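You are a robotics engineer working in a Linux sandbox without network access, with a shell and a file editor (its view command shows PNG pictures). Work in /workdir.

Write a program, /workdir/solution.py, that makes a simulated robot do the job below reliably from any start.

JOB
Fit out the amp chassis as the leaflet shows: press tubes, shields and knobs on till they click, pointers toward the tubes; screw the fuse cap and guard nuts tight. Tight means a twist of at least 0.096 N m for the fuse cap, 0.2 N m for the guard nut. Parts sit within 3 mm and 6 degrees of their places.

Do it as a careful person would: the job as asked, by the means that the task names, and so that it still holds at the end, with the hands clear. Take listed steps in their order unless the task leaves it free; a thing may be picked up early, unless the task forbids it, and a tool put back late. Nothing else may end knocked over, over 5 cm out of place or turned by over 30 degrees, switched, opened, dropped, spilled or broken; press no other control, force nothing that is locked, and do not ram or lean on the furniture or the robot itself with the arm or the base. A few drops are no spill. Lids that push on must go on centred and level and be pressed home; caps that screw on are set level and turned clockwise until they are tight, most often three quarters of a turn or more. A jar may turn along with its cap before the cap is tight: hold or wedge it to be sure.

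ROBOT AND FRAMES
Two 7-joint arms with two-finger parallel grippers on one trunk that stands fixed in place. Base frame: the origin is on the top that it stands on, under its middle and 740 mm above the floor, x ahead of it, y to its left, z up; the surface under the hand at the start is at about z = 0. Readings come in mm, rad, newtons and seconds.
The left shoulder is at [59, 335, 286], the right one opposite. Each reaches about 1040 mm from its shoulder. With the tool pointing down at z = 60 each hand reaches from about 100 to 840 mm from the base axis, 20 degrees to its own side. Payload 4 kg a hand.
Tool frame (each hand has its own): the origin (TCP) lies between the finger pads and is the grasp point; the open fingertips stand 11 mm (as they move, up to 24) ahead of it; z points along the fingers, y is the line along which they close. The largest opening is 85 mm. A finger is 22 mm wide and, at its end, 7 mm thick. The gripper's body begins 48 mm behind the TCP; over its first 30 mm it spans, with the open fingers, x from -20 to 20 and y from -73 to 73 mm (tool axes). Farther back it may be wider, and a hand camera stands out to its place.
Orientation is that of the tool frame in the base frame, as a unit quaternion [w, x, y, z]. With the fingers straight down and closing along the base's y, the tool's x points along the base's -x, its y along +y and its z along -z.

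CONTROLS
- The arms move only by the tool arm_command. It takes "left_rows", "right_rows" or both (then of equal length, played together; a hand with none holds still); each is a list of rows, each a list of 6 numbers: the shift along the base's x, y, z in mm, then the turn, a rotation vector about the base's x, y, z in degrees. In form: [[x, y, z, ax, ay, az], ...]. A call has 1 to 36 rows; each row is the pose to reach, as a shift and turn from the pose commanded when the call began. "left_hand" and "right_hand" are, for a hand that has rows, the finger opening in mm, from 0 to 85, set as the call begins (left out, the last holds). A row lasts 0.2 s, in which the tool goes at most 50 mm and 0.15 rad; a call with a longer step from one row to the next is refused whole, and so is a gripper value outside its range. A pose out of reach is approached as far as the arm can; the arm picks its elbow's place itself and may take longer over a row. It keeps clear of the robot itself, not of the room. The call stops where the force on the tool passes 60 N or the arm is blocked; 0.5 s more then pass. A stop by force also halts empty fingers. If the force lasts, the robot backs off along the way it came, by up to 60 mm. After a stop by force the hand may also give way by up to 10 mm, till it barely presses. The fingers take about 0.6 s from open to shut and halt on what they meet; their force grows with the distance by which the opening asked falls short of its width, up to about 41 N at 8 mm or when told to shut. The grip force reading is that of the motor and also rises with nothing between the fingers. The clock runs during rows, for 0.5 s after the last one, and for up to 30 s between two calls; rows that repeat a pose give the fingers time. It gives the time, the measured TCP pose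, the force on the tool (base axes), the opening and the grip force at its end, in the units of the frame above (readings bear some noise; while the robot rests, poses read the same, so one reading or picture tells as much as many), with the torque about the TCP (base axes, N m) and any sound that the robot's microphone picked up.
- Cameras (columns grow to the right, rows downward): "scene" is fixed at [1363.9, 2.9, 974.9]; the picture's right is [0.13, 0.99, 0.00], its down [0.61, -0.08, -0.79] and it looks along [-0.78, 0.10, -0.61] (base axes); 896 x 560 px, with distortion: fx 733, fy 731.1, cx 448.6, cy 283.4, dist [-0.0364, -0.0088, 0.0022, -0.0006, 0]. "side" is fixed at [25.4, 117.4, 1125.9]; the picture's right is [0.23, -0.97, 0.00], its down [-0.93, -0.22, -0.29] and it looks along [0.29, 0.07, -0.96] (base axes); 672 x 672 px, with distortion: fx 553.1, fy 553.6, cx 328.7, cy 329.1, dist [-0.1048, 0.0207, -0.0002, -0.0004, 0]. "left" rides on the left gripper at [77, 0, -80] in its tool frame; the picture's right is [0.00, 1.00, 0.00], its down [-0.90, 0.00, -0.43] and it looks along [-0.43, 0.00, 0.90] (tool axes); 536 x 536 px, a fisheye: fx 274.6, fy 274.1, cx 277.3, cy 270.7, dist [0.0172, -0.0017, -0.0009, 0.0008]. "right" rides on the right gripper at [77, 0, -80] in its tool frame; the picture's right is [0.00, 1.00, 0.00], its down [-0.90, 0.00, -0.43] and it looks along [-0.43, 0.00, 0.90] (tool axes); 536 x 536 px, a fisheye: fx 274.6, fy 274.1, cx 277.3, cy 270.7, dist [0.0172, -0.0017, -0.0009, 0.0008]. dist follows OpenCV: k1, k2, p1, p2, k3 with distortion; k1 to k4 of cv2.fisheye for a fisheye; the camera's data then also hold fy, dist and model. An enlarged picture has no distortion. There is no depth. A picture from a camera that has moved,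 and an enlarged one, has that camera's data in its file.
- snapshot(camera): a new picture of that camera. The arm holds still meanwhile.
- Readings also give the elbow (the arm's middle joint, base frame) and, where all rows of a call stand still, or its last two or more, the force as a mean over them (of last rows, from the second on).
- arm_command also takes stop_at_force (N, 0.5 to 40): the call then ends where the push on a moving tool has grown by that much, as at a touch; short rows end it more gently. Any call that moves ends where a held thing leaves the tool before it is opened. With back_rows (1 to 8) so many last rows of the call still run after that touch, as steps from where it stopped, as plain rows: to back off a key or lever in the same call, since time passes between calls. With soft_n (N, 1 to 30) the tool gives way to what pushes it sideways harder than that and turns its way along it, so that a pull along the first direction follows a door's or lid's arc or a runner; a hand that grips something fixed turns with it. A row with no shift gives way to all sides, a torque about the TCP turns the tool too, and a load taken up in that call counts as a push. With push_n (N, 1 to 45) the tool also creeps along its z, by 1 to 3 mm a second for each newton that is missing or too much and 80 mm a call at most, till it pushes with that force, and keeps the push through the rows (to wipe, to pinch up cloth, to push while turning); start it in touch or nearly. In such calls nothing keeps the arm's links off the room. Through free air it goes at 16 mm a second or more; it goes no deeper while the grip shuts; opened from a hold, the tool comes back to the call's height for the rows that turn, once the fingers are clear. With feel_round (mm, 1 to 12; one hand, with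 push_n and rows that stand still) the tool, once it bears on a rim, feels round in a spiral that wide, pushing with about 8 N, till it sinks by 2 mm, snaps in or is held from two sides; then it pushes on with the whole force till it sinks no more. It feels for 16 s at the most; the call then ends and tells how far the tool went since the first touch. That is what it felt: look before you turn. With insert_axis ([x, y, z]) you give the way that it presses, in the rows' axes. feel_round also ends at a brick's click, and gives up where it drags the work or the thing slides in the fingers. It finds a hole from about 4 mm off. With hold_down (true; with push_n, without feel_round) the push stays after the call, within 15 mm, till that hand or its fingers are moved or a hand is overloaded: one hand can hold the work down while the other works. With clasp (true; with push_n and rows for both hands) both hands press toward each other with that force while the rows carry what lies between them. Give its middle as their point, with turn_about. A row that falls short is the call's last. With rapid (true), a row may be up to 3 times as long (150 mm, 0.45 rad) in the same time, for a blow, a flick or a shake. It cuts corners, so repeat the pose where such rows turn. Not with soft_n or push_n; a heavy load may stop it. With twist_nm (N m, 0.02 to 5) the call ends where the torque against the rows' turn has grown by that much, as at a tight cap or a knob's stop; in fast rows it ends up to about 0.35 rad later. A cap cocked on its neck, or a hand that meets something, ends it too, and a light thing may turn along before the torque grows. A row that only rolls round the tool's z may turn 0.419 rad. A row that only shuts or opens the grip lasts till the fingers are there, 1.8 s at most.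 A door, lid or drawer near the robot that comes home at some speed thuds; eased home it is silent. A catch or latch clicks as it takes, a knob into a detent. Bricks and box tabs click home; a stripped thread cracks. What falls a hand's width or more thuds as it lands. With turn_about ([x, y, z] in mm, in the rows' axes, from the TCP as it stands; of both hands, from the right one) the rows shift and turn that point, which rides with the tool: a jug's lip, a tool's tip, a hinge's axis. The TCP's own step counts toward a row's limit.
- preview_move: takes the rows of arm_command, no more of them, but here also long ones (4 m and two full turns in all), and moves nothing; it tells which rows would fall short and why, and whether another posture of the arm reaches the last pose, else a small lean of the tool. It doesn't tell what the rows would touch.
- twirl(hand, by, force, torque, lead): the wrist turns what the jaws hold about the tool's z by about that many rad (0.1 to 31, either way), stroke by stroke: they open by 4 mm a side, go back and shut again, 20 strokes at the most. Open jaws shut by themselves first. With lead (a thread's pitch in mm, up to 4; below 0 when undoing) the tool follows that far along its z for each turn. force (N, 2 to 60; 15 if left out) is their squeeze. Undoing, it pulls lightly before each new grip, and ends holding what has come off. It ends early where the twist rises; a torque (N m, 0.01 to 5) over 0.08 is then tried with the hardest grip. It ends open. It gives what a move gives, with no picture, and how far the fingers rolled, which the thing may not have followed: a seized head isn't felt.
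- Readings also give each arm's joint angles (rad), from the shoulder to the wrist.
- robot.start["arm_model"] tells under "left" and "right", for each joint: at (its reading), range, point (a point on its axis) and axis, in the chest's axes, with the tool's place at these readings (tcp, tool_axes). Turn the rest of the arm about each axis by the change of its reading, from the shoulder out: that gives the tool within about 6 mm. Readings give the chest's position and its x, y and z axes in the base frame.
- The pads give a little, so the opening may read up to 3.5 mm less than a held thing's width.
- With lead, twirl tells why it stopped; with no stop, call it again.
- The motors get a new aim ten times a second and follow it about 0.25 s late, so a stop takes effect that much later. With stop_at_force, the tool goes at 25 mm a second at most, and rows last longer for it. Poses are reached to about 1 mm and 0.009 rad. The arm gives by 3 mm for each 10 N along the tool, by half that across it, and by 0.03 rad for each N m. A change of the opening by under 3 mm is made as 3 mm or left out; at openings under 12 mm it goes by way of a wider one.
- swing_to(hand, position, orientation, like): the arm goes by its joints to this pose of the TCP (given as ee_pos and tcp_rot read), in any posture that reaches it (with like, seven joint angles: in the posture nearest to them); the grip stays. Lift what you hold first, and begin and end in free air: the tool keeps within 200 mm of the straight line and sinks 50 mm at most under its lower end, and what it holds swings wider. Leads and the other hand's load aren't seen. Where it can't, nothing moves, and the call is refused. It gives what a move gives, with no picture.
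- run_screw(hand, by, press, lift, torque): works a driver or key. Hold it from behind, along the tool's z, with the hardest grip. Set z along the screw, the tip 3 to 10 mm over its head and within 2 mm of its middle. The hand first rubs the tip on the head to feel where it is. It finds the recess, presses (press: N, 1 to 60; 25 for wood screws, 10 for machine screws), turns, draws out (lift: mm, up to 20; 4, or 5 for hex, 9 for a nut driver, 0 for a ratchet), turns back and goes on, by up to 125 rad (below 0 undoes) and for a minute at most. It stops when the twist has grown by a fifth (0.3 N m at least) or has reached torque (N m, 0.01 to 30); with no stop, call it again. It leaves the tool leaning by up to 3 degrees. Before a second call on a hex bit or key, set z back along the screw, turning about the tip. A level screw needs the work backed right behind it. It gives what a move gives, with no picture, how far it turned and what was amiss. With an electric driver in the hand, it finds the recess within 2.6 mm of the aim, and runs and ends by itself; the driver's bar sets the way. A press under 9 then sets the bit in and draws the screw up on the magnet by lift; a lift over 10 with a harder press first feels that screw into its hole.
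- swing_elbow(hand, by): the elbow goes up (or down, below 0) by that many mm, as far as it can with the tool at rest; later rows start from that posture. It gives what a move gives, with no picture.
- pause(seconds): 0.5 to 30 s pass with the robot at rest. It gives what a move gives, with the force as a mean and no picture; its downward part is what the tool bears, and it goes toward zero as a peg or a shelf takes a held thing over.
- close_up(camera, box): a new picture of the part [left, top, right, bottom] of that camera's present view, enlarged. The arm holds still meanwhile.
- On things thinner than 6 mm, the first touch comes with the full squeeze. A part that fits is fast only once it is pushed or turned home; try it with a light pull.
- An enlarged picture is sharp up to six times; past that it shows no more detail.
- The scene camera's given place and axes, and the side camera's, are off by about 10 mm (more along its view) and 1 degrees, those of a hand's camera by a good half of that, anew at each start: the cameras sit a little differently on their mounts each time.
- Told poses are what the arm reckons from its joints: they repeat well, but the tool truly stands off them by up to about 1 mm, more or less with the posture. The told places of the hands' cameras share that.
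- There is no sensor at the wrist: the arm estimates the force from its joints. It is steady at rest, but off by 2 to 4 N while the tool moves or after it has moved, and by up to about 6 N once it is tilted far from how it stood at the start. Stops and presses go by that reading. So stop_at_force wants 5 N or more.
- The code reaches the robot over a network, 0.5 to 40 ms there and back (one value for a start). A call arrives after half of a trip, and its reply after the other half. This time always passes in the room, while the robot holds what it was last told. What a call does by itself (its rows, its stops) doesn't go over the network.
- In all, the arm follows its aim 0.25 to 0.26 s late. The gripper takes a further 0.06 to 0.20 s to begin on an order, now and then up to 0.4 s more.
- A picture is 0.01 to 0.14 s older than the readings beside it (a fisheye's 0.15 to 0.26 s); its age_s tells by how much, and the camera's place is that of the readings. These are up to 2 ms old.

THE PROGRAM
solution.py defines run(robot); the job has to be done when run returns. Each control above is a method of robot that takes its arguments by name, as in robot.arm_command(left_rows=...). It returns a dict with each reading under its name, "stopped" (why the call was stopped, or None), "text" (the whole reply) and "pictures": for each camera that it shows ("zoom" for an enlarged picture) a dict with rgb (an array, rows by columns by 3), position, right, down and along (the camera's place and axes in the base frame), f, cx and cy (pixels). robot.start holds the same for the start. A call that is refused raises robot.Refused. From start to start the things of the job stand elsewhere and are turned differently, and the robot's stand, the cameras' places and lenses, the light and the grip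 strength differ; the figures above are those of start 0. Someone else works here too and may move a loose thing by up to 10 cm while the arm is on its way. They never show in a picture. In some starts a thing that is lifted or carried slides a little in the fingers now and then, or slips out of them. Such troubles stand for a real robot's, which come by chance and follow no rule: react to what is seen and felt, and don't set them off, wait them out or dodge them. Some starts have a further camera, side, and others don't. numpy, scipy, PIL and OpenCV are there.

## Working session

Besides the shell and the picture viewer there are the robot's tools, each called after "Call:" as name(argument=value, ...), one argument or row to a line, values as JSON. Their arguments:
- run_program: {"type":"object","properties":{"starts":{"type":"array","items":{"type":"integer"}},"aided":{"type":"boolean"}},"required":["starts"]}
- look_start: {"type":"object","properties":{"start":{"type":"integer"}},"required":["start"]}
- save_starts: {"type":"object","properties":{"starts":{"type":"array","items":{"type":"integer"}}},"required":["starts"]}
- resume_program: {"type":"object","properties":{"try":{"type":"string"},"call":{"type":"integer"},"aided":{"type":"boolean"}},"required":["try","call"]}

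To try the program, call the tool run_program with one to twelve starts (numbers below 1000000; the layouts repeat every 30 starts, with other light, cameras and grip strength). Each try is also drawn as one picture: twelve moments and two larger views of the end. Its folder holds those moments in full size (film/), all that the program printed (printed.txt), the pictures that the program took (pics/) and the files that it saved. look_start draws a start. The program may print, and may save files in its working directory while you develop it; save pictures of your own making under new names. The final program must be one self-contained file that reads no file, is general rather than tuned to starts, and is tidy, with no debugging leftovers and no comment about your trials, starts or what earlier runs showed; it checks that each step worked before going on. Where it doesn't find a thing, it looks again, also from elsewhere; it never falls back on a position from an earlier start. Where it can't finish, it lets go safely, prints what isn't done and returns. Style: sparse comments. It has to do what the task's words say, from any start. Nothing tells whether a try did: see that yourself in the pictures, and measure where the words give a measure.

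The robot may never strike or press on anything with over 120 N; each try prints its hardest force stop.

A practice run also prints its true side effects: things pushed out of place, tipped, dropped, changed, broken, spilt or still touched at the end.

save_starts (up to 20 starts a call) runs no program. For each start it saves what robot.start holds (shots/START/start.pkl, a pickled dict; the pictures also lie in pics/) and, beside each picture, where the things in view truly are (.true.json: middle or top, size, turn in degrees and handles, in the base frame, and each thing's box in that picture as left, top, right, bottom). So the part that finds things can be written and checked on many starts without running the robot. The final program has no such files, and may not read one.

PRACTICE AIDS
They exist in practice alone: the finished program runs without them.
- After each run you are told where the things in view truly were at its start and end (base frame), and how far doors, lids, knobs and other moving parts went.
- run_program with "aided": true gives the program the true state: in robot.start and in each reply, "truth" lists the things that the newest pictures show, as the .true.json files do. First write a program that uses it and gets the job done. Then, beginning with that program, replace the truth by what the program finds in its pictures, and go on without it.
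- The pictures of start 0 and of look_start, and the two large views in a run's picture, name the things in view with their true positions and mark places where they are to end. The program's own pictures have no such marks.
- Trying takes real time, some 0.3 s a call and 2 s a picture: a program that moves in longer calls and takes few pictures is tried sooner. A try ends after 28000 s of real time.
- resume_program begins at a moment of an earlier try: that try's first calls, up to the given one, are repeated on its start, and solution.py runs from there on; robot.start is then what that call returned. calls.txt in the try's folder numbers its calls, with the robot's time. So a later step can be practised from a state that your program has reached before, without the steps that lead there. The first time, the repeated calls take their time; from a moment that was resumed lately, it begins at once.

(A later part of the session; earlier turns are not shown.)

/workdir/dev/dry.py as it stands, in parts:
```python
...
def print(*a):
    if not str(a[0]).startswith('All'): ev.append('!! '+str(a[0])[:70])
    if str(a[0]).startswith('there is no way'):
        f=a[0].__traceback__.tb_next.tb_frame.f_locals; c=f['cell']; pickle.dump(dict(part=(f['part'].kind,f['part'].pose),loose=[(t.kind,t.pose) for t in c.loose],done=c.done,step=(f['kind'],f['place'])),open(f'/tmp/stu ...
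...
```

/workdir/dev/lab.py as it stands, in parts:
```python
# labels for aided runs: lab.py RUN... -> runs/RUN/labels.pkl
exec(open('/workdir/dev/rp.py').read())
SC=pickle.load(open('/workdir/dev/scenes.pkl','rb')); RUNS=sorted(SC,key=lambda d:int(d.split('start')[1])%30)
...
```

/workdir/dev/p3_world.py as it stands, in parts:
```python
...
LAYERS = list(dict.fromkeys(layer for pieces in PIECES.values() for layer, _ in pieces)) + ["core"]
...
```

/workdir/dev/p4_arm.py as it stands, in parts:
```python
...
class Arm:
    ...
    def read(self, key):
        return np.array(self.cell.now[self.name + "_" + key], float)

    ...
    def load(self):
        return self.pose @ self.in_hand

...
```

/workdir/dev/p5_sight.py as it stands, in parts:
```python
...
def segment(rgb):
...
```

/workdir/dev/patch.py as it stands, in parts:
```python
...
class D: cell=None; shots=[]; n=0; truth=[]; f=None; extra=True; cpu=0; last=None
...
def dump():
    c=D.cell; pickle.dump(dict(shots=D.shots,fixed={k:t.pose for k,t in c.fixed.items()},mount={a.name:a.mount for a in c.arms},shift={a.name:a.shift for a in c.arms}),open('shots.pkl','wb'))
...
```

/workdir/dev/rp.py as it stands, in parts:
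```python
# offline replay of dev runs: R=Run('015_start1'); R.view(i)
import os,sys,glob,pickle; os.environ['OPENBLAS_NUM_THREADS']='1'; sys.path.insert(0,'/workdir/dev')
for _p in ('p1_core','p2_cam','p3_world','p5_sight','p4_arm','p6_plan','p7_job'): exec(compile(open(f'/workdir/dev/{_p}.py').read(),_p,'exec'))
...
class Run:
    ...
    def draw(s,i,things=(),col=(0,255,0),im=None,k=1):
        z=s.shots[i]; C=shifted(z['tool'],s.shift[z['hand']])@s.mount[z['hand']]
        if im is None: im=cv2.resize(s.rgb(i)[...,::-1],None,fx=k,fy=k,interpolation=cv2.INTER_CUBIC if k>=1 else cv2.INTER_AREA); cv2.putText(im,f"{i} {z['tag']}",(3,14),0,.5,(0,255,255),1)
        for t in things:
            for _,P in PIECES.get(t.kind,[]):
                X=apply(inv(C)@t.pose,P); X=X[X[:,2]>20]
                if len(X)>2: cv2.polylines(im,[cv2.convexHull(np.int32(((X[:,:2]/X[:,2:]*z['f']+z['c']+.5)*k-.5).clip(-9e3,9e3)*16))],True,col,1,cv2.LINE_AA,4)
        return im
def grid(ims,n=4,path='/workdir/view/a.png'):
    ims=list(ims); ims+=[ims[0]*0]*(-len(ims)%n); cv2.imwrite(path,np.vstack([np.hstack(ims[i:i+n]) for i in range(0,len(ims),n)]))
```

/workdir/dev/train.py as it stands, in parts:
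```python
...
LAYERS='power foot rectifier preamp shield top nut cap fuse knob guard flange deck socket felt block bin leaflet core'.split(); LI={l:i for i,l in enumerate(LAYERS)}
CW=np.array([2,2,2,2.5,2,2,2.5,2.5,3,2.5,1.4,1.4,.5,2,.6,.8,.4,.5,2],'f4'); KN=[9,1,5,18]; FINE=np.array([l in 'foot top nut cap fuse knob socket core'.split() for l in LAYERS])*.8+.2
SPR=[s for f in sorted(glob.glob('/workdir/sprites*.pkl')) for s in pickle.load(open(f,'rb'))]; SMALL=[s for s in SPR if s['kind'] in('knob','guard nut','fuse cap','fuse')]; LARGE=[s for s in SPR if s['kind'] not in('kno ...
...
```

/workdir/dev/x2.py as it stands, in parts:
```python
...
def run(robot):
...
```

```bash
cd /workdir/dev; cat > mine.py <<'E'
# mine.py data.pkl: adds spots where the net (NET) is grossly wrong; keeps them apart in it['hard']
exec(open('/workdir/dev/rp.py').read())
f='/workdir/'+sys.argv[1]; D=pickle.load(open(f,'rb')); N=len(LAYERS); LI={l:i for i,l in enumerate(LAYERS)}
WT=np.array([{'deck':.02,'felt':.1,'block':.15,'bin':.15,'leaflet':.03,'guard':.15,'flange':.2,'socket':.3,'core':1.5,'fuse':2,'foot':.5,'top':.5}.get(l,1) for l in LAYERS],'f4'); H=[]
for n,it in enumerate(D):
    it['spots']=it['spots'][:it.setdefault('n0',len(it['spots']))]; img=cv2.imdecode(it['jpg'],1); mm=it['spots'][-1,2]; side=16*round(536*np.clip(mm/.85,.2,1.3)/16); G=side//4; k=G/536
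    Y=segment(cv2.resize(img,(side,side),interpolation=cv2.INTER_AREA)); T=np.zeros((N,G,G),'u1'); I=np.zeros((N,G,G),'u1'); draw=lambda M,h:cv2.fillConvexPoly(M,np.int32(((h+.5)*k-.5).clip(-2000,2000)*16),1,8,4)
    for c,h in it['polys']: draw(T[c],h)
    for c,h in it['ign']:
        for j in (range(N) if c in(-1,-2) else np.atleast_1d(c)): draw(I[j],h)
    free=(np.arange(G)[:,None]/k<it['hand'][(np.arange(G)/k).astype(int)]); E=np.zeros((N,G,G),'f4')
    for j,l in enumerate(LAYERS):
        p=expit(Y[l]); K=np.ones((5,5)); fp=(cv2.dilate(T[j]|I[j],K)==0)*p*(p>.15); fn=(cv2.erode(T[j],np.ones((3,3)))>0)*(I[j]==0)*free*(1-p)*(p<.5)*.5
        E[j]=cv2.GaussianBlur((fp+fn).astype('f4'),(0,0),4)*WT[j]*100
    e=E.sum(0); new=[]
    for _ in range(3):
        y,x=np.unravel_index(e.argmax(),e.shape); v=float(e[y,x])
        if v<3: break
        j=E[:,y,x].argmax(); new.append((x/k,y/k,mm,min(v/10,2),LAYERS[j] in('nut','cap','fuse','knob','foot','top','core'))); H.append((v,n,x/k,y/k,LAYERS[j],int(T[j,y,x]))); cv2.circle(e,(int(x),int(y)),16,0,-1)
    if new: it['spots']=np.vstack([it['spots'],new,it['spots'][-1:]])
pickle.dump(D,open(f,'wb')); pickle.dump(H,open(f[:-4]+'_hard.pkl','wb')); print(len(H),sum(min(h[0]/10,2) for h in H),sum(it['spots'][:,3].sum() for it in D),collections.Counter(h[4:] for h in H).most_common(20))
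E
cat > hard.py <<'E'
exec(open('/workdir/dev/rp.py').read())
f='/workdir/'+sys.argv[1]; D=pickle.load(open(f,'rb')); H=sorted(pickle.load(open(f[:-4]+'_hard.pkl','rb')),reverse=True); T=[]; cnt=collections.Counter()
for v,n,x,y,l,t in H:
    it=D[n]; run=it['path'].split('/')[3]; cnt[run,l,t]+=1; cnt[l,t]+=cnt[run,l,t]==1
    if cnt[run,l,t]>1 or cnt[l,t]>9: continue
    im=(255*(cv2.imdecode(it['jpg'],1)[...,::-1]/255)**.75).astype('u1').copy(); z=it['spots'][-1,2]/.85; M=np.array([[z,0,65-z*x],[0,z,65-z*y]]); im=cv2.warpAffine(im,M,(130,130))
    for c,h in it['polys']:
        if LAYERS[c]==l: cv2.polylines(im,[np.int32(h*z+M[:,2])],True,(0,255,0))
    cv2.putText(im,f"{l}{'-' if t else '+'} {v:.0f}",(2,11),0,.42,(0,255,255),1); cv2.putText(im,run[1:3]+'_'+run.split('start')[1]+':'+it['path'].split('/')[-1][:-4],(2,126),0,.42,(0,255,255),1); T.append(im)
    if len(T)==96: break
grid(T,12)
E
(time python3 mine.py data_a.pkl) > /tmp/a.out 2>&1 & (time python3 mine.py data_b.pkl) 2>&1; wait; cat /tmp/a.out; python3 hard.py data_b.pkl
```

```text
9253 14407.478328227997 44674.27832822815 [(('fuse', 0), 1342), (('cap', 0), 982), (('shield', 0), 982), (('knob', 0), 832), (('power', 0), 699), (('preamp', 0), 674), (('rectifier', 0), 567), (('nut', 0), 553), (('flange', 0), 475), (('foot', 0), 404), (('core', 0), 299), (('socket', 0), 217), (('guard', 0), 190), (('top', 0), 175), (('bin', 0), 150), (('felt', 0), 150), (('block', 0), 123), (('shield', 1), 115), (('nut', 1), 49), (('bin', 1), 45)]

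real	5m28.752s
user	5m17.868s
sys	0m7.981s
5765 7882.800414633751 27772.95041463379 [(('fuse', 0), 1123), (('knob', 0), 468), (('power', 0), 446), (('shield', 0), 434), (('flange', 0), 417), (('preamp', 0), 407), (('foot', 0), 405), (('core', 0), 380), (('nut', 0), 231), (('rectifier', 0), 227), (('cap', 0), 217), (('felt', 0), 194), (('guard', 0), 171), (('socket', 0), 136), (('bin', 1), 114), (('top', 0), 71), (('block', 0), 62), (('bin', 0), 51), (('preamp', 1), 37), (('core', 1), 30)]

real	3m8.821s
user	2m58.928s
sys	0m6.632s
```

```bash
cd /workdir
ls -la view/a.png *.pkl
```

```text
-rw-r--r-- 1 agent agent 239457904 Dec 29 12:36 data_a.pkl
-rw-r--r-- 1 agent agent    331106 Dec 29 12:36 data_a_hard.pkl
-rw-r--r-- 1 agent agent 426470653 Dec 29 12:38 data_b.pkl
-rw-r--r-- 1 agent agent    531275 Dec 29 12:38 data_b_hard.pkl
-rw-r--r-- 1 agent agent   1528470 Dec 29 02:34 net0.pkl
-rw-r--r-- 1 agent agent   1528470 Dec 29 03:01 net1.pkl
-rw-r--r-- 1 agent agent   1528762 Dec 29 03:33 net1b.pkl
-rw-r--r-- 1 agent agent   1528762 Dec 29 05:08 net2.pkl
-rw-r--r-- 1 agent agent  35795416 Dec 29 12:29 sprites1.pkl
-rw-r--r-- 1 agent agent  36156331 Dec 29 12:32 sprites2.pkl
-rw-r--r-- 1 agent agent   2025780 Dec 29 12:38 view/a.png
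```

View /workdir/view/a.png

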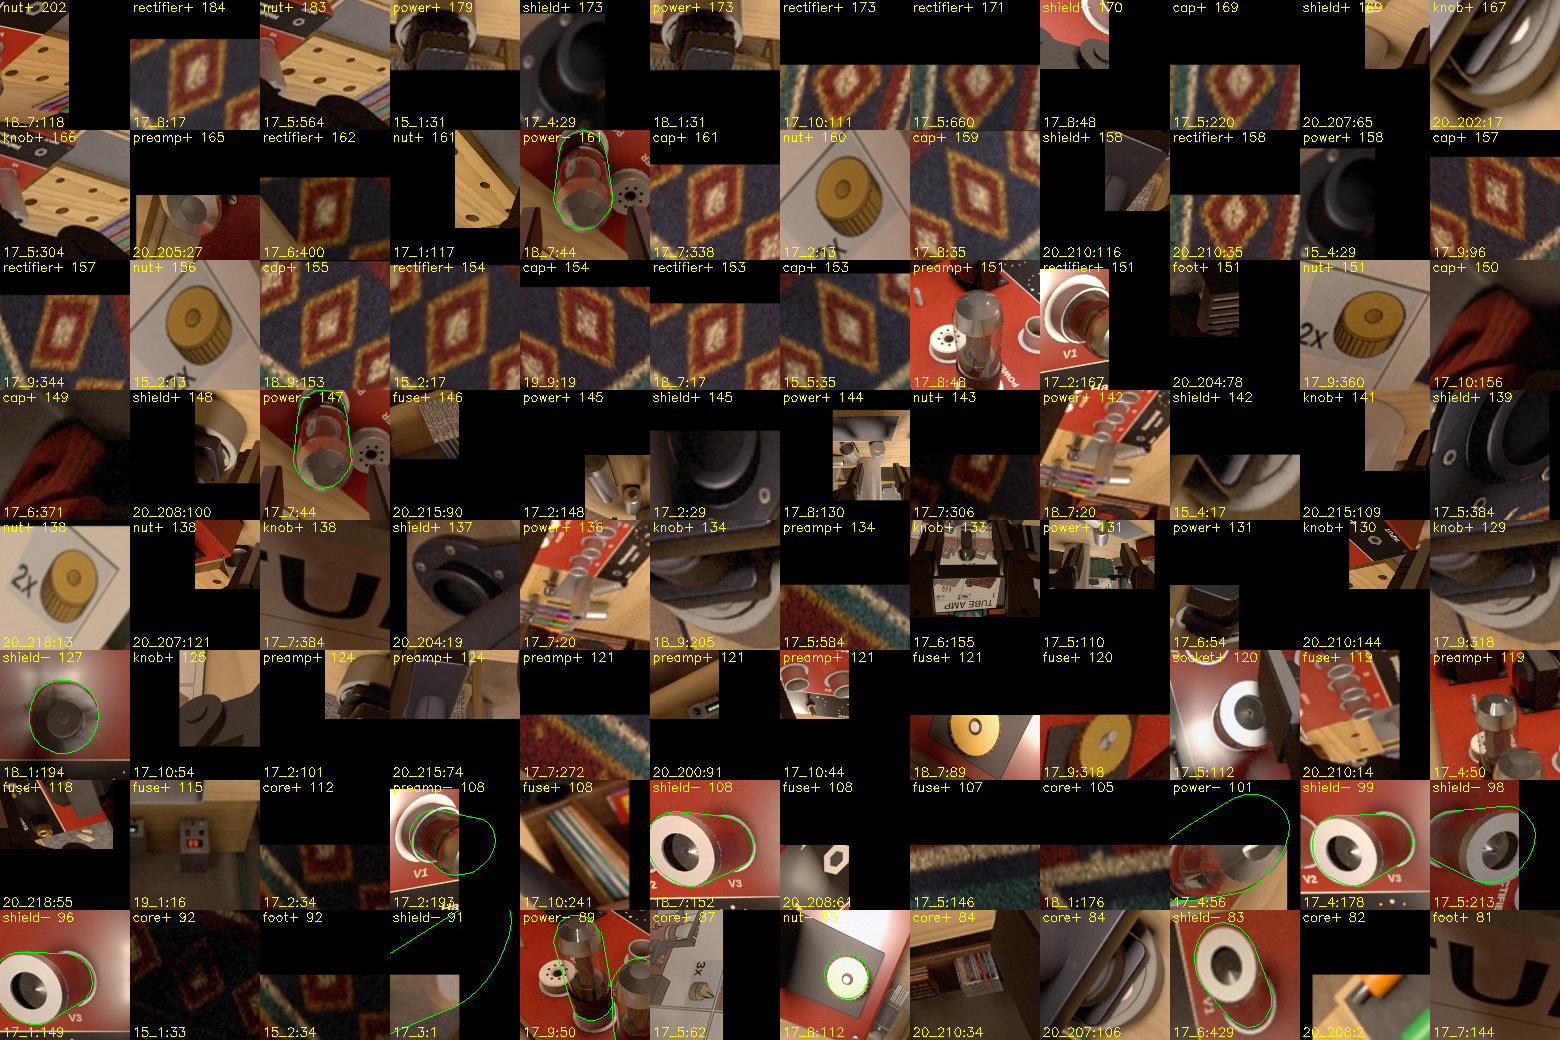

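```bash
cd /workdir; sed -i 's/1.4,1.4,.5,2,.6,.8,.4,.5,2\]/1.4,1.4,.5,2,.8,1,1,.5,2]/' dev/train.py; grep -c ".8,1,1,.5,2" dev/train.py; PS=.5 nohup python3 dev/train.py net3.pkl 36000 .003 net2.pkl 2 0 data_a.pkl data_a.pkl data_b.pkl data_b.pkl data_b.pkl > train3.log 2>&1 &
cat dev/p4_arm.py
```

```text
1


# ---------------------------------------------------------------- arms

class Arm:
    """One arm with its gripper and camera: readings, moves, and ways that keep clear of the things."""

    def __init__(self, cell, name):
        self.cell, self.name = cell, name
        self.side = 1 if name == "left" else -1
        self.kin = Kinematics(cell.now["arm_model"][name], vec(*cell.now["chest position"]))
        self.lens = {k: cell.now["pictures"][name][k] for k in ("f", "cx", "cy")}
        self.mount, self.offsets, self.shift = MOUNT, [], np.zeros(3)
        self.held = self.in_hand = self.gripped = None
        self.ordered, self.misses = self.told, 0
        x, y, z = self.kin.shoulder
        self.column = Thing("column", frame((x, y, 0)), [post(0, z - 100, 50), post(z - 100, z + 45, 62)])
        Q = self.kin.postures(frame((130, 700 * self.side, 400), turn(UP, 90 * self.side) @ DOWN), (-20, 20))[0]
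        self.parked = min(Q, key=lambda q: self.kin.forward(q)[0][3, 0] - 100 * q[1] + norm(q - self.q))

    def read(self, key):
        return np.array(self.cell.now[self.name + "_" + key], float)

    @property
    def told(self):
        w, *xyz = self.read("tcp_rot")
        return frame(self.read("ee_pos"), Rotation.from_quat([*xyz, w]).as_matrix())

    @property
    def bias(self):
        return self.shift + (np.mean(self.offsets, 0) if self.offsets else 0)

    @property
    def pose(self):
        return shifted(self.told, self.bias)

    @property
    def aim(self):
        return shifted(self.ordered, self.bias)

    @property
    def q(self):
        return self.read("joint angles")

    @property
    def width(self):
        return float(self.read("width"))

    @property
    def load(self):
        return self.pose @ self.in_hand

    def balls(self):
        rows = hand_balls(round(min(self.width, 85)))
        if self.held:
            P = apply(self.in_hand, self.held.skin())
            rows = np.vstack([rows, np.column_stack([P, np.zeros(len(P))])])
        return rows[:, :3], rows[:, 3]

    def as_things(self, q):
        P, _, R = self.kin.forward(q)
        links = [Thing("link", axis_frame(a, b - a), [post(-25, norm(b - a) + 50, 52)])
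                 for a, b in ((self.kin.shoulder, P[3]), (P[3], P[5]))]
        hand = [box(-53, 98, -46, 46, -170, -76), box(-20, 20, -75, 75, -110, 25), post(-360, -100, 52)]
        shoulder = [post(-self.kin.shoulder[2], -100, 58), post(-100, 45, 78)]
        return [*links, Thing("hand", frame(P[7], R), hand), Thing("shoulder", frame(self.kin.shoulder), shoulder)]

    @property
    def other(self):
        return self.cell.arms[self.side > 0]

    def aside(self):
        return self.as_things(self.parked)

    def obstacles(self, skip=None):
        return self.cell.besides(skip) + self.other.as_things(self.other.q)

    def link_gap(self, Q, things):
        P = self.kin.forward(Q)[0]
        s = np.linspace(0, 1, 8)[:, None]
        wrist = P[..., 5:6, :] + (P[..., 7:, :] - P[..., 5:6, :]) * s[1:3]
        links = [P[..., 3:4, :] + (P[..., k:k + 1, :] - P[..., 3:4, :]) * part for k, part in ((1, s[:5]), (5, s))]
        things = [t for t in things if t is not self.column]
        return clearance(np.concatenate([*links, wrist], -2), vec(64, 60, 54, 50, 50, 64, 60, 54, 48, 45, 45, 50, 54, 48, 44), things, 40)

    def gap(self, Q, things):
        """The least gap between the arm with its load and the things, for each posture."""
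        (P, _, R), (B, radii) = self.kin.forward(Q), self.balls()
        return np.minimum(clearance(B @ R.swapaxes(-1, -2) + P[..., 7:, :], radii, things), self.link_gap(Q, things))

    def posture(self, poses, things, near=None):
        """The best posture at the first pose from which the tool can go on through the others, and its cost."""
        Q, swing = self.kin.postures(poses[0])
        if not len(Q) or not self.kin.spans(np.array(poses)).all():
            return None, np.inf
        slack, ok, follow = self.kin.slack(Q), np.ones(len(Q), bool), Q
        for T in poses[1:]:
            follow, reached = self.kin.track(follow, T)
            slack, ok = np.minimum(slack, self.kin.slack(follow)), ok & reached
        ok &= (slack > 0.1) & (Q[:, 1] > -0.5)
        if ok.any():
            ok[ok] = np.minimum(self.link_gap(Q[ok], things), self.link_gap(follow[ok], things)) > 12
        if not ok.any():
            return None, np.inf
        away = np.abs(Q - (self.q if near is None else near))
        cost = 0.6 * swing + (0.25 if near is None else 0.5) * away.max(1) + 0.08 * away.sum(1) + 3 * np.maximum(0, 0.4 - slack)
        best = np.where(ok, cost, np.inf).argmin()
        return self.kin.track(Q[best], poses[0])[0], cost[best]

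    def route(self, goal):
        """Postures, joined by straight lines in the joints, that lead to the goal, or None; trees grow from both ends."""
        things, ends, rng = self.obstacles(), np.array([self.q, goal]), self.cell.rng
        tight = self.gap(ends, things)

        def advance(a, b):
            Q = np.linspace(a, b, int(np.abs(b - a).sum() / 0.05) + 2)
            need = np.minimum((tight - 2 + 25 * np.abs(Q[:, None] - ends).sum(2)).min(1), 20)
            for k in range(1, len(Q), 24):
                blocked = self.gap(Q[k:k + 24], things) < need[k:k + 24]
                if blocked.any():
                    return Q[max(k + blocked.argmax() - 4, 0)]
            return b

        def moved(q, shift):
            P, _, R = self.kin.forward(q)
            for s in (0.33, 0.67, 1):
                q = self.kin.track(q, frame(P[7] + shift * s, R))[0]
            return q

        trees = [[[q]] for q in ends]
        for k in range(600):
            own, other = trees[k % 2], trees[1 - k % 2]
            if k < 9:
                aim = moved(own[0][0], UP * (0, 60, 130, 220, 300)[(k + 1) // 2])
            elif k % 3 == 0:
                aim = moved(own[rng.integers(len(own))][-1], rng.normal((0, 0, 80), 80))
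            else:
                aim = ends[0] + rng.random(7) * (ends[1] - ends[0]) + rng.normal(size=7) * min(k / 100, 1.5)
            aim = np.clip(aim, np.maximum(self.kin.low + 0.1, (-9, -0.6, -9, 0.5, -9, -9, -9)), self.kin.high - 0.1)
            way = min(own, key=lambda way: norm(way[-1] - aim))
            own.append(way := [*way, advance(way[-1], aim)])
            back = min(other, key=lambda back: norm(back[-1] - way[-1]))
            other.append(back := [*back, advance(back[-1], way[-1])])
            if back[-1] is way[-1]:
                way, short = (way + back[-2::-1])[::-1 if k % 2 else 1], [0]
                while (i := short[-1]) < len(way) - 1:
                    short.append(next(j for j in range(len(way) - 1, i, -1) if j == i + 1 or advance(way[i], way[j]) is way[j]))
                return [way[i] for i in short[1:]]
        return None

    def reach(self, goal):
        """Go to a posture by a free way, found anew whenever the arm strays from it; whether the arm got there."""
        P, _, R = self.kin.forward(goal)
        for _ in range(4):
            if not (way := self.route(goal)):
                break
            all(self.swing(q) for q in way)
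            now, _, turned = self.kin.forward(self.q)
            if (norm(now - P)[[3, 7]] < (90, 12)).all() and norm(rotvec(R.T @ turned)) < 0.1:
                return True
        return False

    def travel(self, goal):
        if goal is None or not self.reach(goal):
            raise Trouble(f"the {self.name} arm does not get there")

    def swing(self, goal):
        """Go straight by the joints, in as few calls as the robot takes; whether they end at the goal."""
        start, reply = self.q, None
        if np.abs(goal - start).max() < 0.01:
            return True
        P, _, R = self.kin.forward(np.linspace(start, goal, 13))
        path, end = P[:, 7], frame(P[-1, 7] - self.bias, R[-1])
        if norm(path - np.linspace(path[0], path[-1], 13)).max() < 160 and path[:, 2].min() > path[::12, 2].min() - 35:
            *xyz, w = Rotation.from_matrix(R[-1]).as_quat()
            with contextlib.suppress(Trouble):
                reply = self.cell.call("swing_to", hand=self.name, position=end[:3, 3].tolist(), orientation=[w, *xyz], like=goal.tolist())
        if reply:
            self.moved(reply, end)
        elif np.abs(goal - start).max() > 0.15:
            return self.swing((start + goal) / 2) and self.swing(goal)
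        else:
            self.line(shifted(end, self.bias))
        return np.abs(goal - self.q).max() < 0.3 and norm(self.pose[:3, 3] - path[-1]) < 12

    def moved(self, reply, end):
        """Note the pose that the arm is now told to hold, and see that its load is still there."""
        off = norm(end[:3, 3] - self.told[:3, 3]) - 3 - norm(self.read("force"))
        self.ordered = self.told if reply["stopped"] or off > 0 else end
        if self.held and (self.width < self.gripped - 3 or "left the tool" in reply["text"]):
            self.cell.lost, self.held = Thing(self.held.kind, self.load), None
            raise Trouble(f"the {self.cell.lost.kind} slipped out of the fingers")

    def through(self, poses, width=None, **options):
        """Move the tool through poses, one to a row; with a width, the fingers go there first. Whether it was stopped."""
        now = self.aim
        rows = [np.r_[T[:3, 3] - now[:3, 3], np.degrees(rotvec(T[:3, :3] @ now[:3, :3].T))].tolist() for T in poses]
        if width is not None:
            rows, options[self.name + "_hand"] = [[0] * 6] * 3 * bool(rows) + (rows or [[0] * 6]), float(np.clip(width, 0, 85))
        reply = self.cell.call("arm_command", **{self.name + "_rows": rows}, **options)
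        self.moved(reply, self.told if "push_n" in options else shifted([now, *poses][-1], -self.bias))
        return bool(reply["stopped"])

    def line(self, T, step=40, **options):
        now = self.aim
        n = min(int(max(norm(T[:3, 3] - now[:3, 3]) / step, norm(rotvec(T[:3, :3] @ now[:3, :3].T)) / 0.14)) + 1, 33)
        return self.through([blend(now, T, (k + 1) / n) for k in range(n)], **options)

    def grip(self, width):
        if abs(width - self.width) > 2:
            self.through([], width)

    def sink(self, tool):
        """Go down toward a pose till the tool or its load touches something; how far above the pose it stays."""
        for _ in range(2):
            if self.pose[2, 3] - tool[2, 3] < 1 or not self.line(tool, step=2, stop_at_force=6):
                break
        return self.pose[2, 3] - tool[2, 3]

    def press(self, most):
        """Push straight down, harder and harder, till a click is heard; then ease off."""
        top, start = self.pose[2, 3], self.read("force")[2]
        for _ in range(int(most / 2.5)):
            if self.cell.clicked or self.read("force")[2] - start > most or self.pose[2, 3] < top - 7:
                break
            self.line(lifted(self.aim, -2.2), step=1.2)
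        self.line(lifted(self.aim, self.pose[2, 3] - self.aim[2, 3]), step=5)

    def picture(self, target, half=135):
        """An enlarged picture round a point, half a box wide in the camera's pixels."""
        X = apply(inv(self.pose @ self.mount), target)
        middle = vec(self.lens["cx"], self.lens["cy"]) + self.lens["f"] * np.arctan2(norm(X[:2]), X[2]) * unit(X[:2])
        u, v = np.clip(middle, half + 50, 486 - half).astype(int).tolist()
        shot = self.cell.call("close_up", camera=self.name, box=[u - half, v - half, u + half, v + half])["pictures"]["zoom"]
        axes = Rotation.from_matrix(np.column_stack([shot["right"], shot["down"], shot["along"]])).as_matrix()
        tool = frame(shot["position"], axes) @ inv(MOUNT)
        self.offsets = self.offsets[-30:] + [tool[:3, 3] - self.told[:3, 3]]
        return View(shot["rgb"], shot["f"], vec(shot["cx"], shot["cy"]), shifted(tool, self.shift), self.mount, X[2], self.width)

    def look(self, targets, distance, earlier=(), half=135):
        """Pictures of the points, each from a side unlike the ones before."""
        self.cell.make_way(self)
        views, things, (B, radii) = [], self.obstacles(), self.balls()
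        choices = np.array(list(itertools.product(range(0, 360, 24), (-14, 2, 18), (0, 50, 120))), float)
        R = spin(2, np.radians(choices[:, 0])) @ spin(1, np.radians(choices[:, 1])) @ DOWN
        sight = R @ MOUNT[:3, :3] @ vec(0, np.sin(AIM), np.cos(AIM))
        for target in np.array(targets, float):
            eyes = target - sight * (distance + choices[:, 2:])
            places = eyes - R @ MOUNT[:3, 3]
            others = [t for t in things if t.distance(target[None]) > 4]
            hidden = clearance(target - sight[:, None] * np.arange(20, 200, 12)[:, None], 0, others) < 5
            cost = choices[:, 2] / 70 + 4 * hidden + angle(R[:, :, 0], self.pose[:3, 0]) / 200
            for view in [*earlier, *views]:
                cost += 3 * np.exp(-(angle(eyes - target, view.eye - target) / 24) ** 2)
                cost += 0.4 * np.exp(-(angle(R[:, :, 0], view.tool[:3, 0]) / 40) ** 2)
            options = []
            for k in np.argsort(cost):
                if clearance((B @ R[k].T + places[k])[None], radii, things)[0] > 22:
                    q, effort = self.posture([frame(places[k], R[k])], things)
                    options += [(cost[k] + effort, q)] * (q is not None)
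                if len(options) == 8:
                    break
            if any(self.reach(q) for _, q in sorted(options, key=lambda option: option[0])[:3]):
                views.append(self.picture(target, half))
        return views
```

```bash
cd /workdir; cat dev/p6_plan.py
```

```text
# ---------------------------------------------------------------- plans

# In the leaflet's order: places on the chassis, then heights of the part's foot: when it is home, where it rests before
# it is pressed or screwed, where it may catch on a ledge, and from where it is lowered; last, the tool's greatest slant.
Seat = collections.namedtuple("Seat", "places home rest ledge over slant")
SEATS = {"power tube": Seat(OCTALS[1::-1], 55.5, 56.5, 66, 84, 62), "rectifier": Seat(OCTALS[2:], 55.5, 56.5, 66, 84, 62),
         "guard": Seat(OCTALS[1:2], 54.5, 54.5, 68, 175, 0), "guard nut": Seat(STUDS, 56.5, 62.5, 74, 90, 45),
         "preamp tube": Seat(COLLARS, 55.5, 56.5, 66, 88, 62), "shield": Seat(COLLARS, 55, 56, 70, 130, 62),
         "fuse": Seat([HOLDER], 57, 57, 72, 90, 62), "fuse cap": Seat([HOLDER], 68.5, 71.5, 77.5, 100, 52),
         "knob": Seat(SHAFTS, 58.5, 59.5, 69, 86, 30)}
THREADED, CLICKING, TIGHT = ("guard nut", "fuse cap"), ("power tube", "rectifier", "preamp tube", "shield", "knob"), 0.17

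# Where the pads may close: lowest and highest point along the axis, width, cost, and turns about the axis.
BANDS = {"power tube": [(39, 80, 29.5, 0, [0]), (14, 36, 32.6, 1, [0])],
         "rectifier": [(52, 78, 37.6, 0, [0]), (14, 37, 32.6, 1, [0])],
         "preamp tube": [(9, 47, 21, 0, [0])], "shield": [(16, 60, 31.5, 0, [0]), (1, 18, 32, 2, [0])], "guard nut": [(7, 13, 25, 0, [0])],
         "fuse cap": [(4, 23, 24.4, 0, [0])], "fuse": [(18, 32, 6, 0, [0])], "guard": [(99, 115, 46, 0, [90])],
         "knob": [(12.5, 21, 11.2, 0, [0, 180]), (0, 9, 23, 2, [0, 25, -25, 180, 155, 205]), (9, 21, 32, 2, [90, 270])]}

PLAY, SHAKY = 8, 10

# A hold is a part's pose in the tool frame.
Hold = collections.namedtuple("Hold", "pose width slant cost")
Grasp = collections.namedtuple("Grasp", "cost hold tool opening")
Plan = collections.namedtuple("Plan", "cost arm part grasp onward")


class Goal:
    """The poses of a part that will do, and how far it is lowered to them."""

    def __init__(self, poses, rise=30, slant=180, screwed=False):
        self.poses, self.rise, self.slant, self.screwed, self.ways = poses, rise, slant, screwed, {}

    def rolled(self, T, degrees):
        """The pose turned clockwise about the upright through the goal."""
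        middle = self.poses[0, :3, 3]
        return frame(middle, turn(UP, -degrees)) @ frame(-middle) @ T


def backed(T, by):
    return T @ frame((0, 0, -by))


def lifted(T, by):
    return frame((0, 0, by)) @ T


def tilt(T):
    return angle(T[..., :3, 2], -UP)


def spins(step):
    return np.array([flat_frame(0, 0, yaw) for yaw in range(0, 360, step)])


def symmetries(kind):
    return spins({"knob": 360, "guard": 180, "guard nut": 6}.get(kind, 15))


def hand_gap(poses, width, things):
    """The least gap between the gripper and the things, for each tool pose."""
    balls = hand_balls(round(min(width, 85)))
    return clearance(balls[:, :3] @ poses[..., :3, :3].swapaxes(-1, -2) + poses[..., None, :3, 3], balls[:, 3], things, 8)


@functools.cache
def holds(kind):
    """Ways to hold a part: by its sides, with the tool at a slant to its axis, or by its ends."""
    out, part = [], Thing(kind, np.eye(4))
    slants = [0] + [s * k for k in (15, 30, 38, 45, 52, 60, 75, 90, 110, 135, 165) for s in (-1, 1)] * (kind != "guard")
    for low, high, width, extra, turns in BANDS[kind]:
        heights, end = np.linspace(low, high, 30), tip(width)
        levels = np.linspace(low + 4, high - 4, int((high - low) / 14) + 2 - (high - low < 11))
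        for slant, depth, level, yaw in itertools.product(slants, (3.5, 7, 13), levels, turns):
            R = turn((0, 1, 0), slant) @ DOWN @ turn(UP, yaw)
            T = frame(vec(0, 0, end - depth) - R @ (3 * (kind == "knob" and yaw % 180 == 90), 0, level), R)
            x, _, z = apply(T, heights[:, None] * UP).T
            touch = heights[(np.abs(x) < 10) & (z < end - 1.5) & (z > end - 36)]
            if len(touch) and np.ptp(touch) > min(11, 0.55 * (high - low)):
                short = 1 - min(1, np.ptp(touch) / min(24, high - low))
                uneven = abs(touch.mean() - part.high[2] * 0.6) / 40 + min(abs(slant), 30) / (15 if kind in SMALL else 60)
                out.append(Hold(T, width, abs(slant), extra + 2 * short + uneven))
    if part.high[2] < 70:
        for depth, aside, yaw in itertools.product((4, 8, 14), (0, -4, 4, -8, 8), range(0, 360, 45) if kind == "knob" else (0, 7.5)):
            R = turn((1, 0, 0), 90) @ turn(UP, yaw)
            T = frame(vec(aside, 0, tip(part.high[2]) - depth) - R @ part.middle, R)
            out.append(Hold(T, part.high[2], 180, 2.5 + abs(aside) / 6 + 3 / depth + SHAKY * (kind == "preamp tube")))
    return [hold for hold in out if hand_gap(inv(hold.pose)[None], hold.width + 1, [part])[0] > -1.2]


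def grasps(part, things, shaky=False):
    """Tool poses that hold the part and keep clear of the things, the best first."""
    pose = part.pose if part.kind in ("knob", "guard") else axis_frame(part.pose[:3, 3], part.axis)
    turned, out = pose @ symmetries(part.kind), []
    for width, group in itertools.groupby((h for h in holds(part.kind) if shaky or h.cost < SHAKY), lambda hold: hold.width):
        group = list(group)
        T = turned @ np.array([inv(hold.pose) for hold in group])[:, None]
        which, _ = keep = np.nonzero((tilt(T) < 57) & (np.abs(T[..., 2, 1]) < 0.55) & (backed(T, -tip(width))[..., 2, 3] > 1))
        T = T[keep]
        shut = hand_gap(T, width, things)
        which, T, shut = which[shut > 1], T[shut > 1], shut[shut > 1]
        for margin, extra in ((14, 0), (6, 0.8)):
            gap = np.minimum(shut, hand_gap(T, width + margin, things))
            cost = extra + 0.5 * np.maximum(0, 4 - gap) + 2 * np.abs(T[:, 2, 1]) + tilt(T) / 80
            out += [Grasp(c + group[k].cost, group[k], t, width + margin) for c, k, t, g in zip(cost, which, T, gap) if g > 1]
            which, T, shut = which[gap < 3], T[gap < 3], shut[gap < 3]
    return sorted(out, key=lambda grasp: grasp.cost)


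def picking(arm, grasp, things, onward=None):
    """The posture from which the arm makes the grasp, best near the one that it goes on to, and its cost."""
    T = grasp.tool
    q, cost = arm.posture([backed(T, 60), T, lifted(T, 70)], things, onward)
    for move, width in ((backed, grasp.opening), (lifted, grasp.hold.width)):
        if q is None or hand_gap(np.array([move(T, by) for by in (6, 15, 30, 45, 60)]), width, things).min() < 0.8:
            return None, np.inf
    return q, cost


def placing(arm, hold, goal, things, least=1.5):
    """The cost, tool pose and first posture with which the arm best lowers a held part to the goal and lets go."""
    T = goal.poses @ inv(hold.pose)
    cost = tilt(T) / 80 + angle(goal.poses[:, :3, 2], goal.poses[0, :3, 2]) / 10
    room = np.where((tilt(T) < 68) & arm.kin.spans(T), 8.0, -9)
    moves = [(lifted, goal.rise * k / 4, 0) for k in range(5)] + [(backed, by, PLAY) for by in (0, 12, 25, 60)]
    for move, by, wider in moves + [(goal.rolled, by, PLAY) for by in (20, -20)] * goal.screwed:
        if (ok := room > least).any():
            room[ok] = np.minimum(room[ok], hand_gap(move(T[ok], by), hold.width + wider, things))
    cost, options = cost + 0.3 * (8 - room), []
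    for k in [k for k in np.argsort(cost) if room[k] > least][:24]:
        after = [goal.rolled(T[k], by) for by in (25, 0, -25)] if goal.screwed else [backed(T[k], 60)]
        q, effort = arm.posture([lifted(T[k], goal.rise), T[k], *after], things)
        options.append((cost[k] + effort, T[k], q))
    return min(options, key=lambda option: option[0], default=(np.inf, None, None))


def best_plan(arms, part, options, goal, things, enough=12):
    """The arm and the grasp that best take the part to the goal, or None."""
    plans, tries = [], collections.Counter()
    for grasp, arm in itertools.product(options, arms):
        hold, key = grasp.hold, (arm, id(grasp.hold))
        if hold.slant > goal.slant or tries[key] > 24 or goal.ways.get(key, [0])[0] == np.inf or not arm.kin.spans(grasp.tool):
            continue
        if tilt(goal.poses @ inv(hold.pose)).min() > 68:
            continue
        tries[key] += 1
        around = things + arm.other.aside
        if picking(arm, grasp, around)[1] < np.inf:
            cost, _, onward = goal.ways[key] = goal.ways.get(key) or placing(arm, hold, goal, around)
            if cost < np.inf:
                cost += picking(arm, grasp, around, onward)[1]
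                plans.append(Plan(grasp.cost + 0.6 * cost + 0.8 * arm.misses, arm, part, grasp, onward))
        if len(plans) == enough or tries.total() > (120 if plans else 800):
            break
    return min(plans, key=lambda plan: plan.cost, default=None)


def free_spots(near, radius, arms, things):
    """Flat and open places on the table or the felt: some near a point, then some within easy reach of both arms."""
    x, y = next(t for t in things if t.kind == "chassis").pose[:2, 3]
    P = np.array(list(itertools.product(np.arange(130, x + 260, 20), np.arange(y - 480, y + 481, 20), (0, 8))))
    probe = np.vstack([ring(radius * s, 12) for s in (0.3, 0.65, 1)])
    for height, wanted in ((3, 1), (-1.5, -1)):
        gap = np.min([t.distance(P[:, None] + probe + height * UP, 5) for t in things], 0)
        P = P[(wanted * gap > 1).all(1)]
    room = np.min([t.distance(P + 110 * UP, 120) for t in things], 0)
    strain = np.array([np.maximum(0, np.abs(norm(P - arm.kin.shoulder * (1, 1, 0)) - 440) - 130) / 40 for arm in arms])
    spots = []
    for cost, count in ((norm(P - near) / 150 + strain.min(0), 3), (norm(P - near) / 400 + 2 * strain.max(0), 6)):
        for p in P[np.argsort(cost - room / 20)]:
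            spots += [p] * (len(spots) < count and all(norm(p - other) > 90 for other in spots))
    return spots


def rests(part, arms, things):
    """Goals for putting a part down: standing if it can stand, else lying, best with its top toward a shoulder."""
    length, radius = part.high[2], part.high[1]
    spots = free_spots(part.middle, max(length / 2, radius) + 22, arms, things)
    # A squat part rights itself when it is let go at a lean.
    leans = [frame((0, 0, 4.5), turn(axis, 20)) for axis in ring(1, 4)] * (part.kind in SMALL)
    if part.kind in STANDING:
        yield from (Goal(np.vstack([frame(p) @ spins(15) @ lean for lean in (np.eye(4), *leans)])) for p in spots)
    for aside, (x, y, z) in itertools.product((0, 50, -50, 100, -100), spots * (part.kind != "guard")):
        heading = np.degrees(np.arctan2(335 * np.sign(y) - y, 59 - x)) + aside
        yield Goal(flat_frame(x, y, heading, z) @ frame((-length / 2, 0, radius), turn((0, 1, 0), 90)) @ spins(15))


def as_it_is(part, arms, things):
    """Goals for putting a part down the way up that it is."""
    lowest = apply(part.pose, part.skin())[:, 2].min()
    spots = free_spots(part.middle, max(part.high[2] / 2, part.high[1]) + 22, arms, things)
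    return (Goal(frame(p) @ spins(15) @ shifted(part.pose, -vec(*part.middle[:2], lowest))) for p in spots)


def pushes(part, way, length):
    """First tool poses and strokes with which shut fingers move the part: from behind, or rolling it by its top."""
    skin, across = apply(part.pose, part.skin()), np.cross(UP, way)
    rear = skin[skin @ way < (skin @ way).min() + 4].mean(0)
    rear += way * ((skin - rear) @ way).min()
    leans = (0, 14, -14, 28, -28)
    for lean, pitch, aside, yaw in itertools.product(leans, leans, (0, 5, -5, 10, -10), (0, 90, 180, 270)):
        room = 17 if yaw % 180 else 14
        point = vec(*rear[:2], max(rear[2] - 5, 3) + np.hypot(lean, pitch) / 5) - room * way + aside * across
        T = tool_frame(point, turn(way, lean) @ turn(across, pitch) @ -UP, turn(UP, yaw) @ way)
        yield abs(aside) / 4 + np.hypot(lean, pitch) / 24, backed(T, tip(0)), way * (length + room - 11), False
    if length < 20 and abs(part.axis[2]) < 0.2 and abs(part.axis @ way) < 0.3:
        for lean, facing in itertools.product(leans, (1, -1)):
            T = tool_frame(part.middle + UP * (part.high[1] + 2.5 + abs(lean) / 8) - 8 * way, turn(way, lean) @ -UP, facing * across)
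            yield 1.5 + abs(lean) / 24, backed(T, tip(0)), 2 * length * way, True


def best_push(arms, part, things, yielding, before):
    """An arm, its first posture, and a push that takes the part to where it can be grasped; longer after pushes before."""
    skin, firm = apply(part.pose, part.skin()), [t for t in things if t not in yielding]
    if clearance(np.array([[part.middle, part.pose[:3, 3]]]), 0, firm)[0] < -2.5:
        return None
    wall = min((t for t in firm if t.kind != "table"), key=lambda t: t.distance(skin).min())
    lines = [part.axis, np.cross(part.axis, UP)] if part.axis[2] < 0.5 else []
    lines += [w for w in wall.pose[:3, :2].T if all(4 < angle(w, line) < 176 for line in lines)]
    for length, line, sense in itertools.product(np.roll((15, 30, 50, 75, 105, 140), -before), lines, (1, -1)):
        way, steps = sense * unit(line * (1, 1, 0)), np.linspace(0, 1, length // 8 + 2)
        swept = skin + length * steps[:, None, None] * way
        hit = [t for t in things if t.distance(swept).min() < min(t.distance(skin).min(), 0) - 2]
        if any(t in firm for t in hit):
            continue
        costs, starts, strokes, rolls = map(np.array, zip(*pushes(part, way, length)))
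        room = np.full(len(starts), 4.0)
        for by, s, near in [(by, 0, [part, *things]) for by in (0, 10, 25, 45)] + [(0, s, firm) for s in steps]:
            T = backed(starts, by)
            T[:, :3, 3] += s * strokes
            room[room > 1] = np.minimum(room[room > 1], hand_gap(T[room > 1], 0, near))
        order = [k for k in np.argsort(costs - room) if room[k] > 1][:40]
        staying = [t for t in things if t not in hit]
        after = grasps(Thing(part.kind, shifted(part.pose, length * way)), staying)[:60] if order else []
        if sum(picking(arm, grasp, staying + arm.other.aside)[1] < np.inf for grasp in after for arm in arms) < 4:
            continue
        for k, arm in itertools.product(order, arms):
            end = shifted(starts[k], strokes[k])
            q = arm.posture([backed(starts[k], 60), starts[k], end, backed(end, 60)], things + arm.other.aside)[0]
            if q is not None:
                return arm, q, starts[k], strokes[k], rolls[k]
    return None
```

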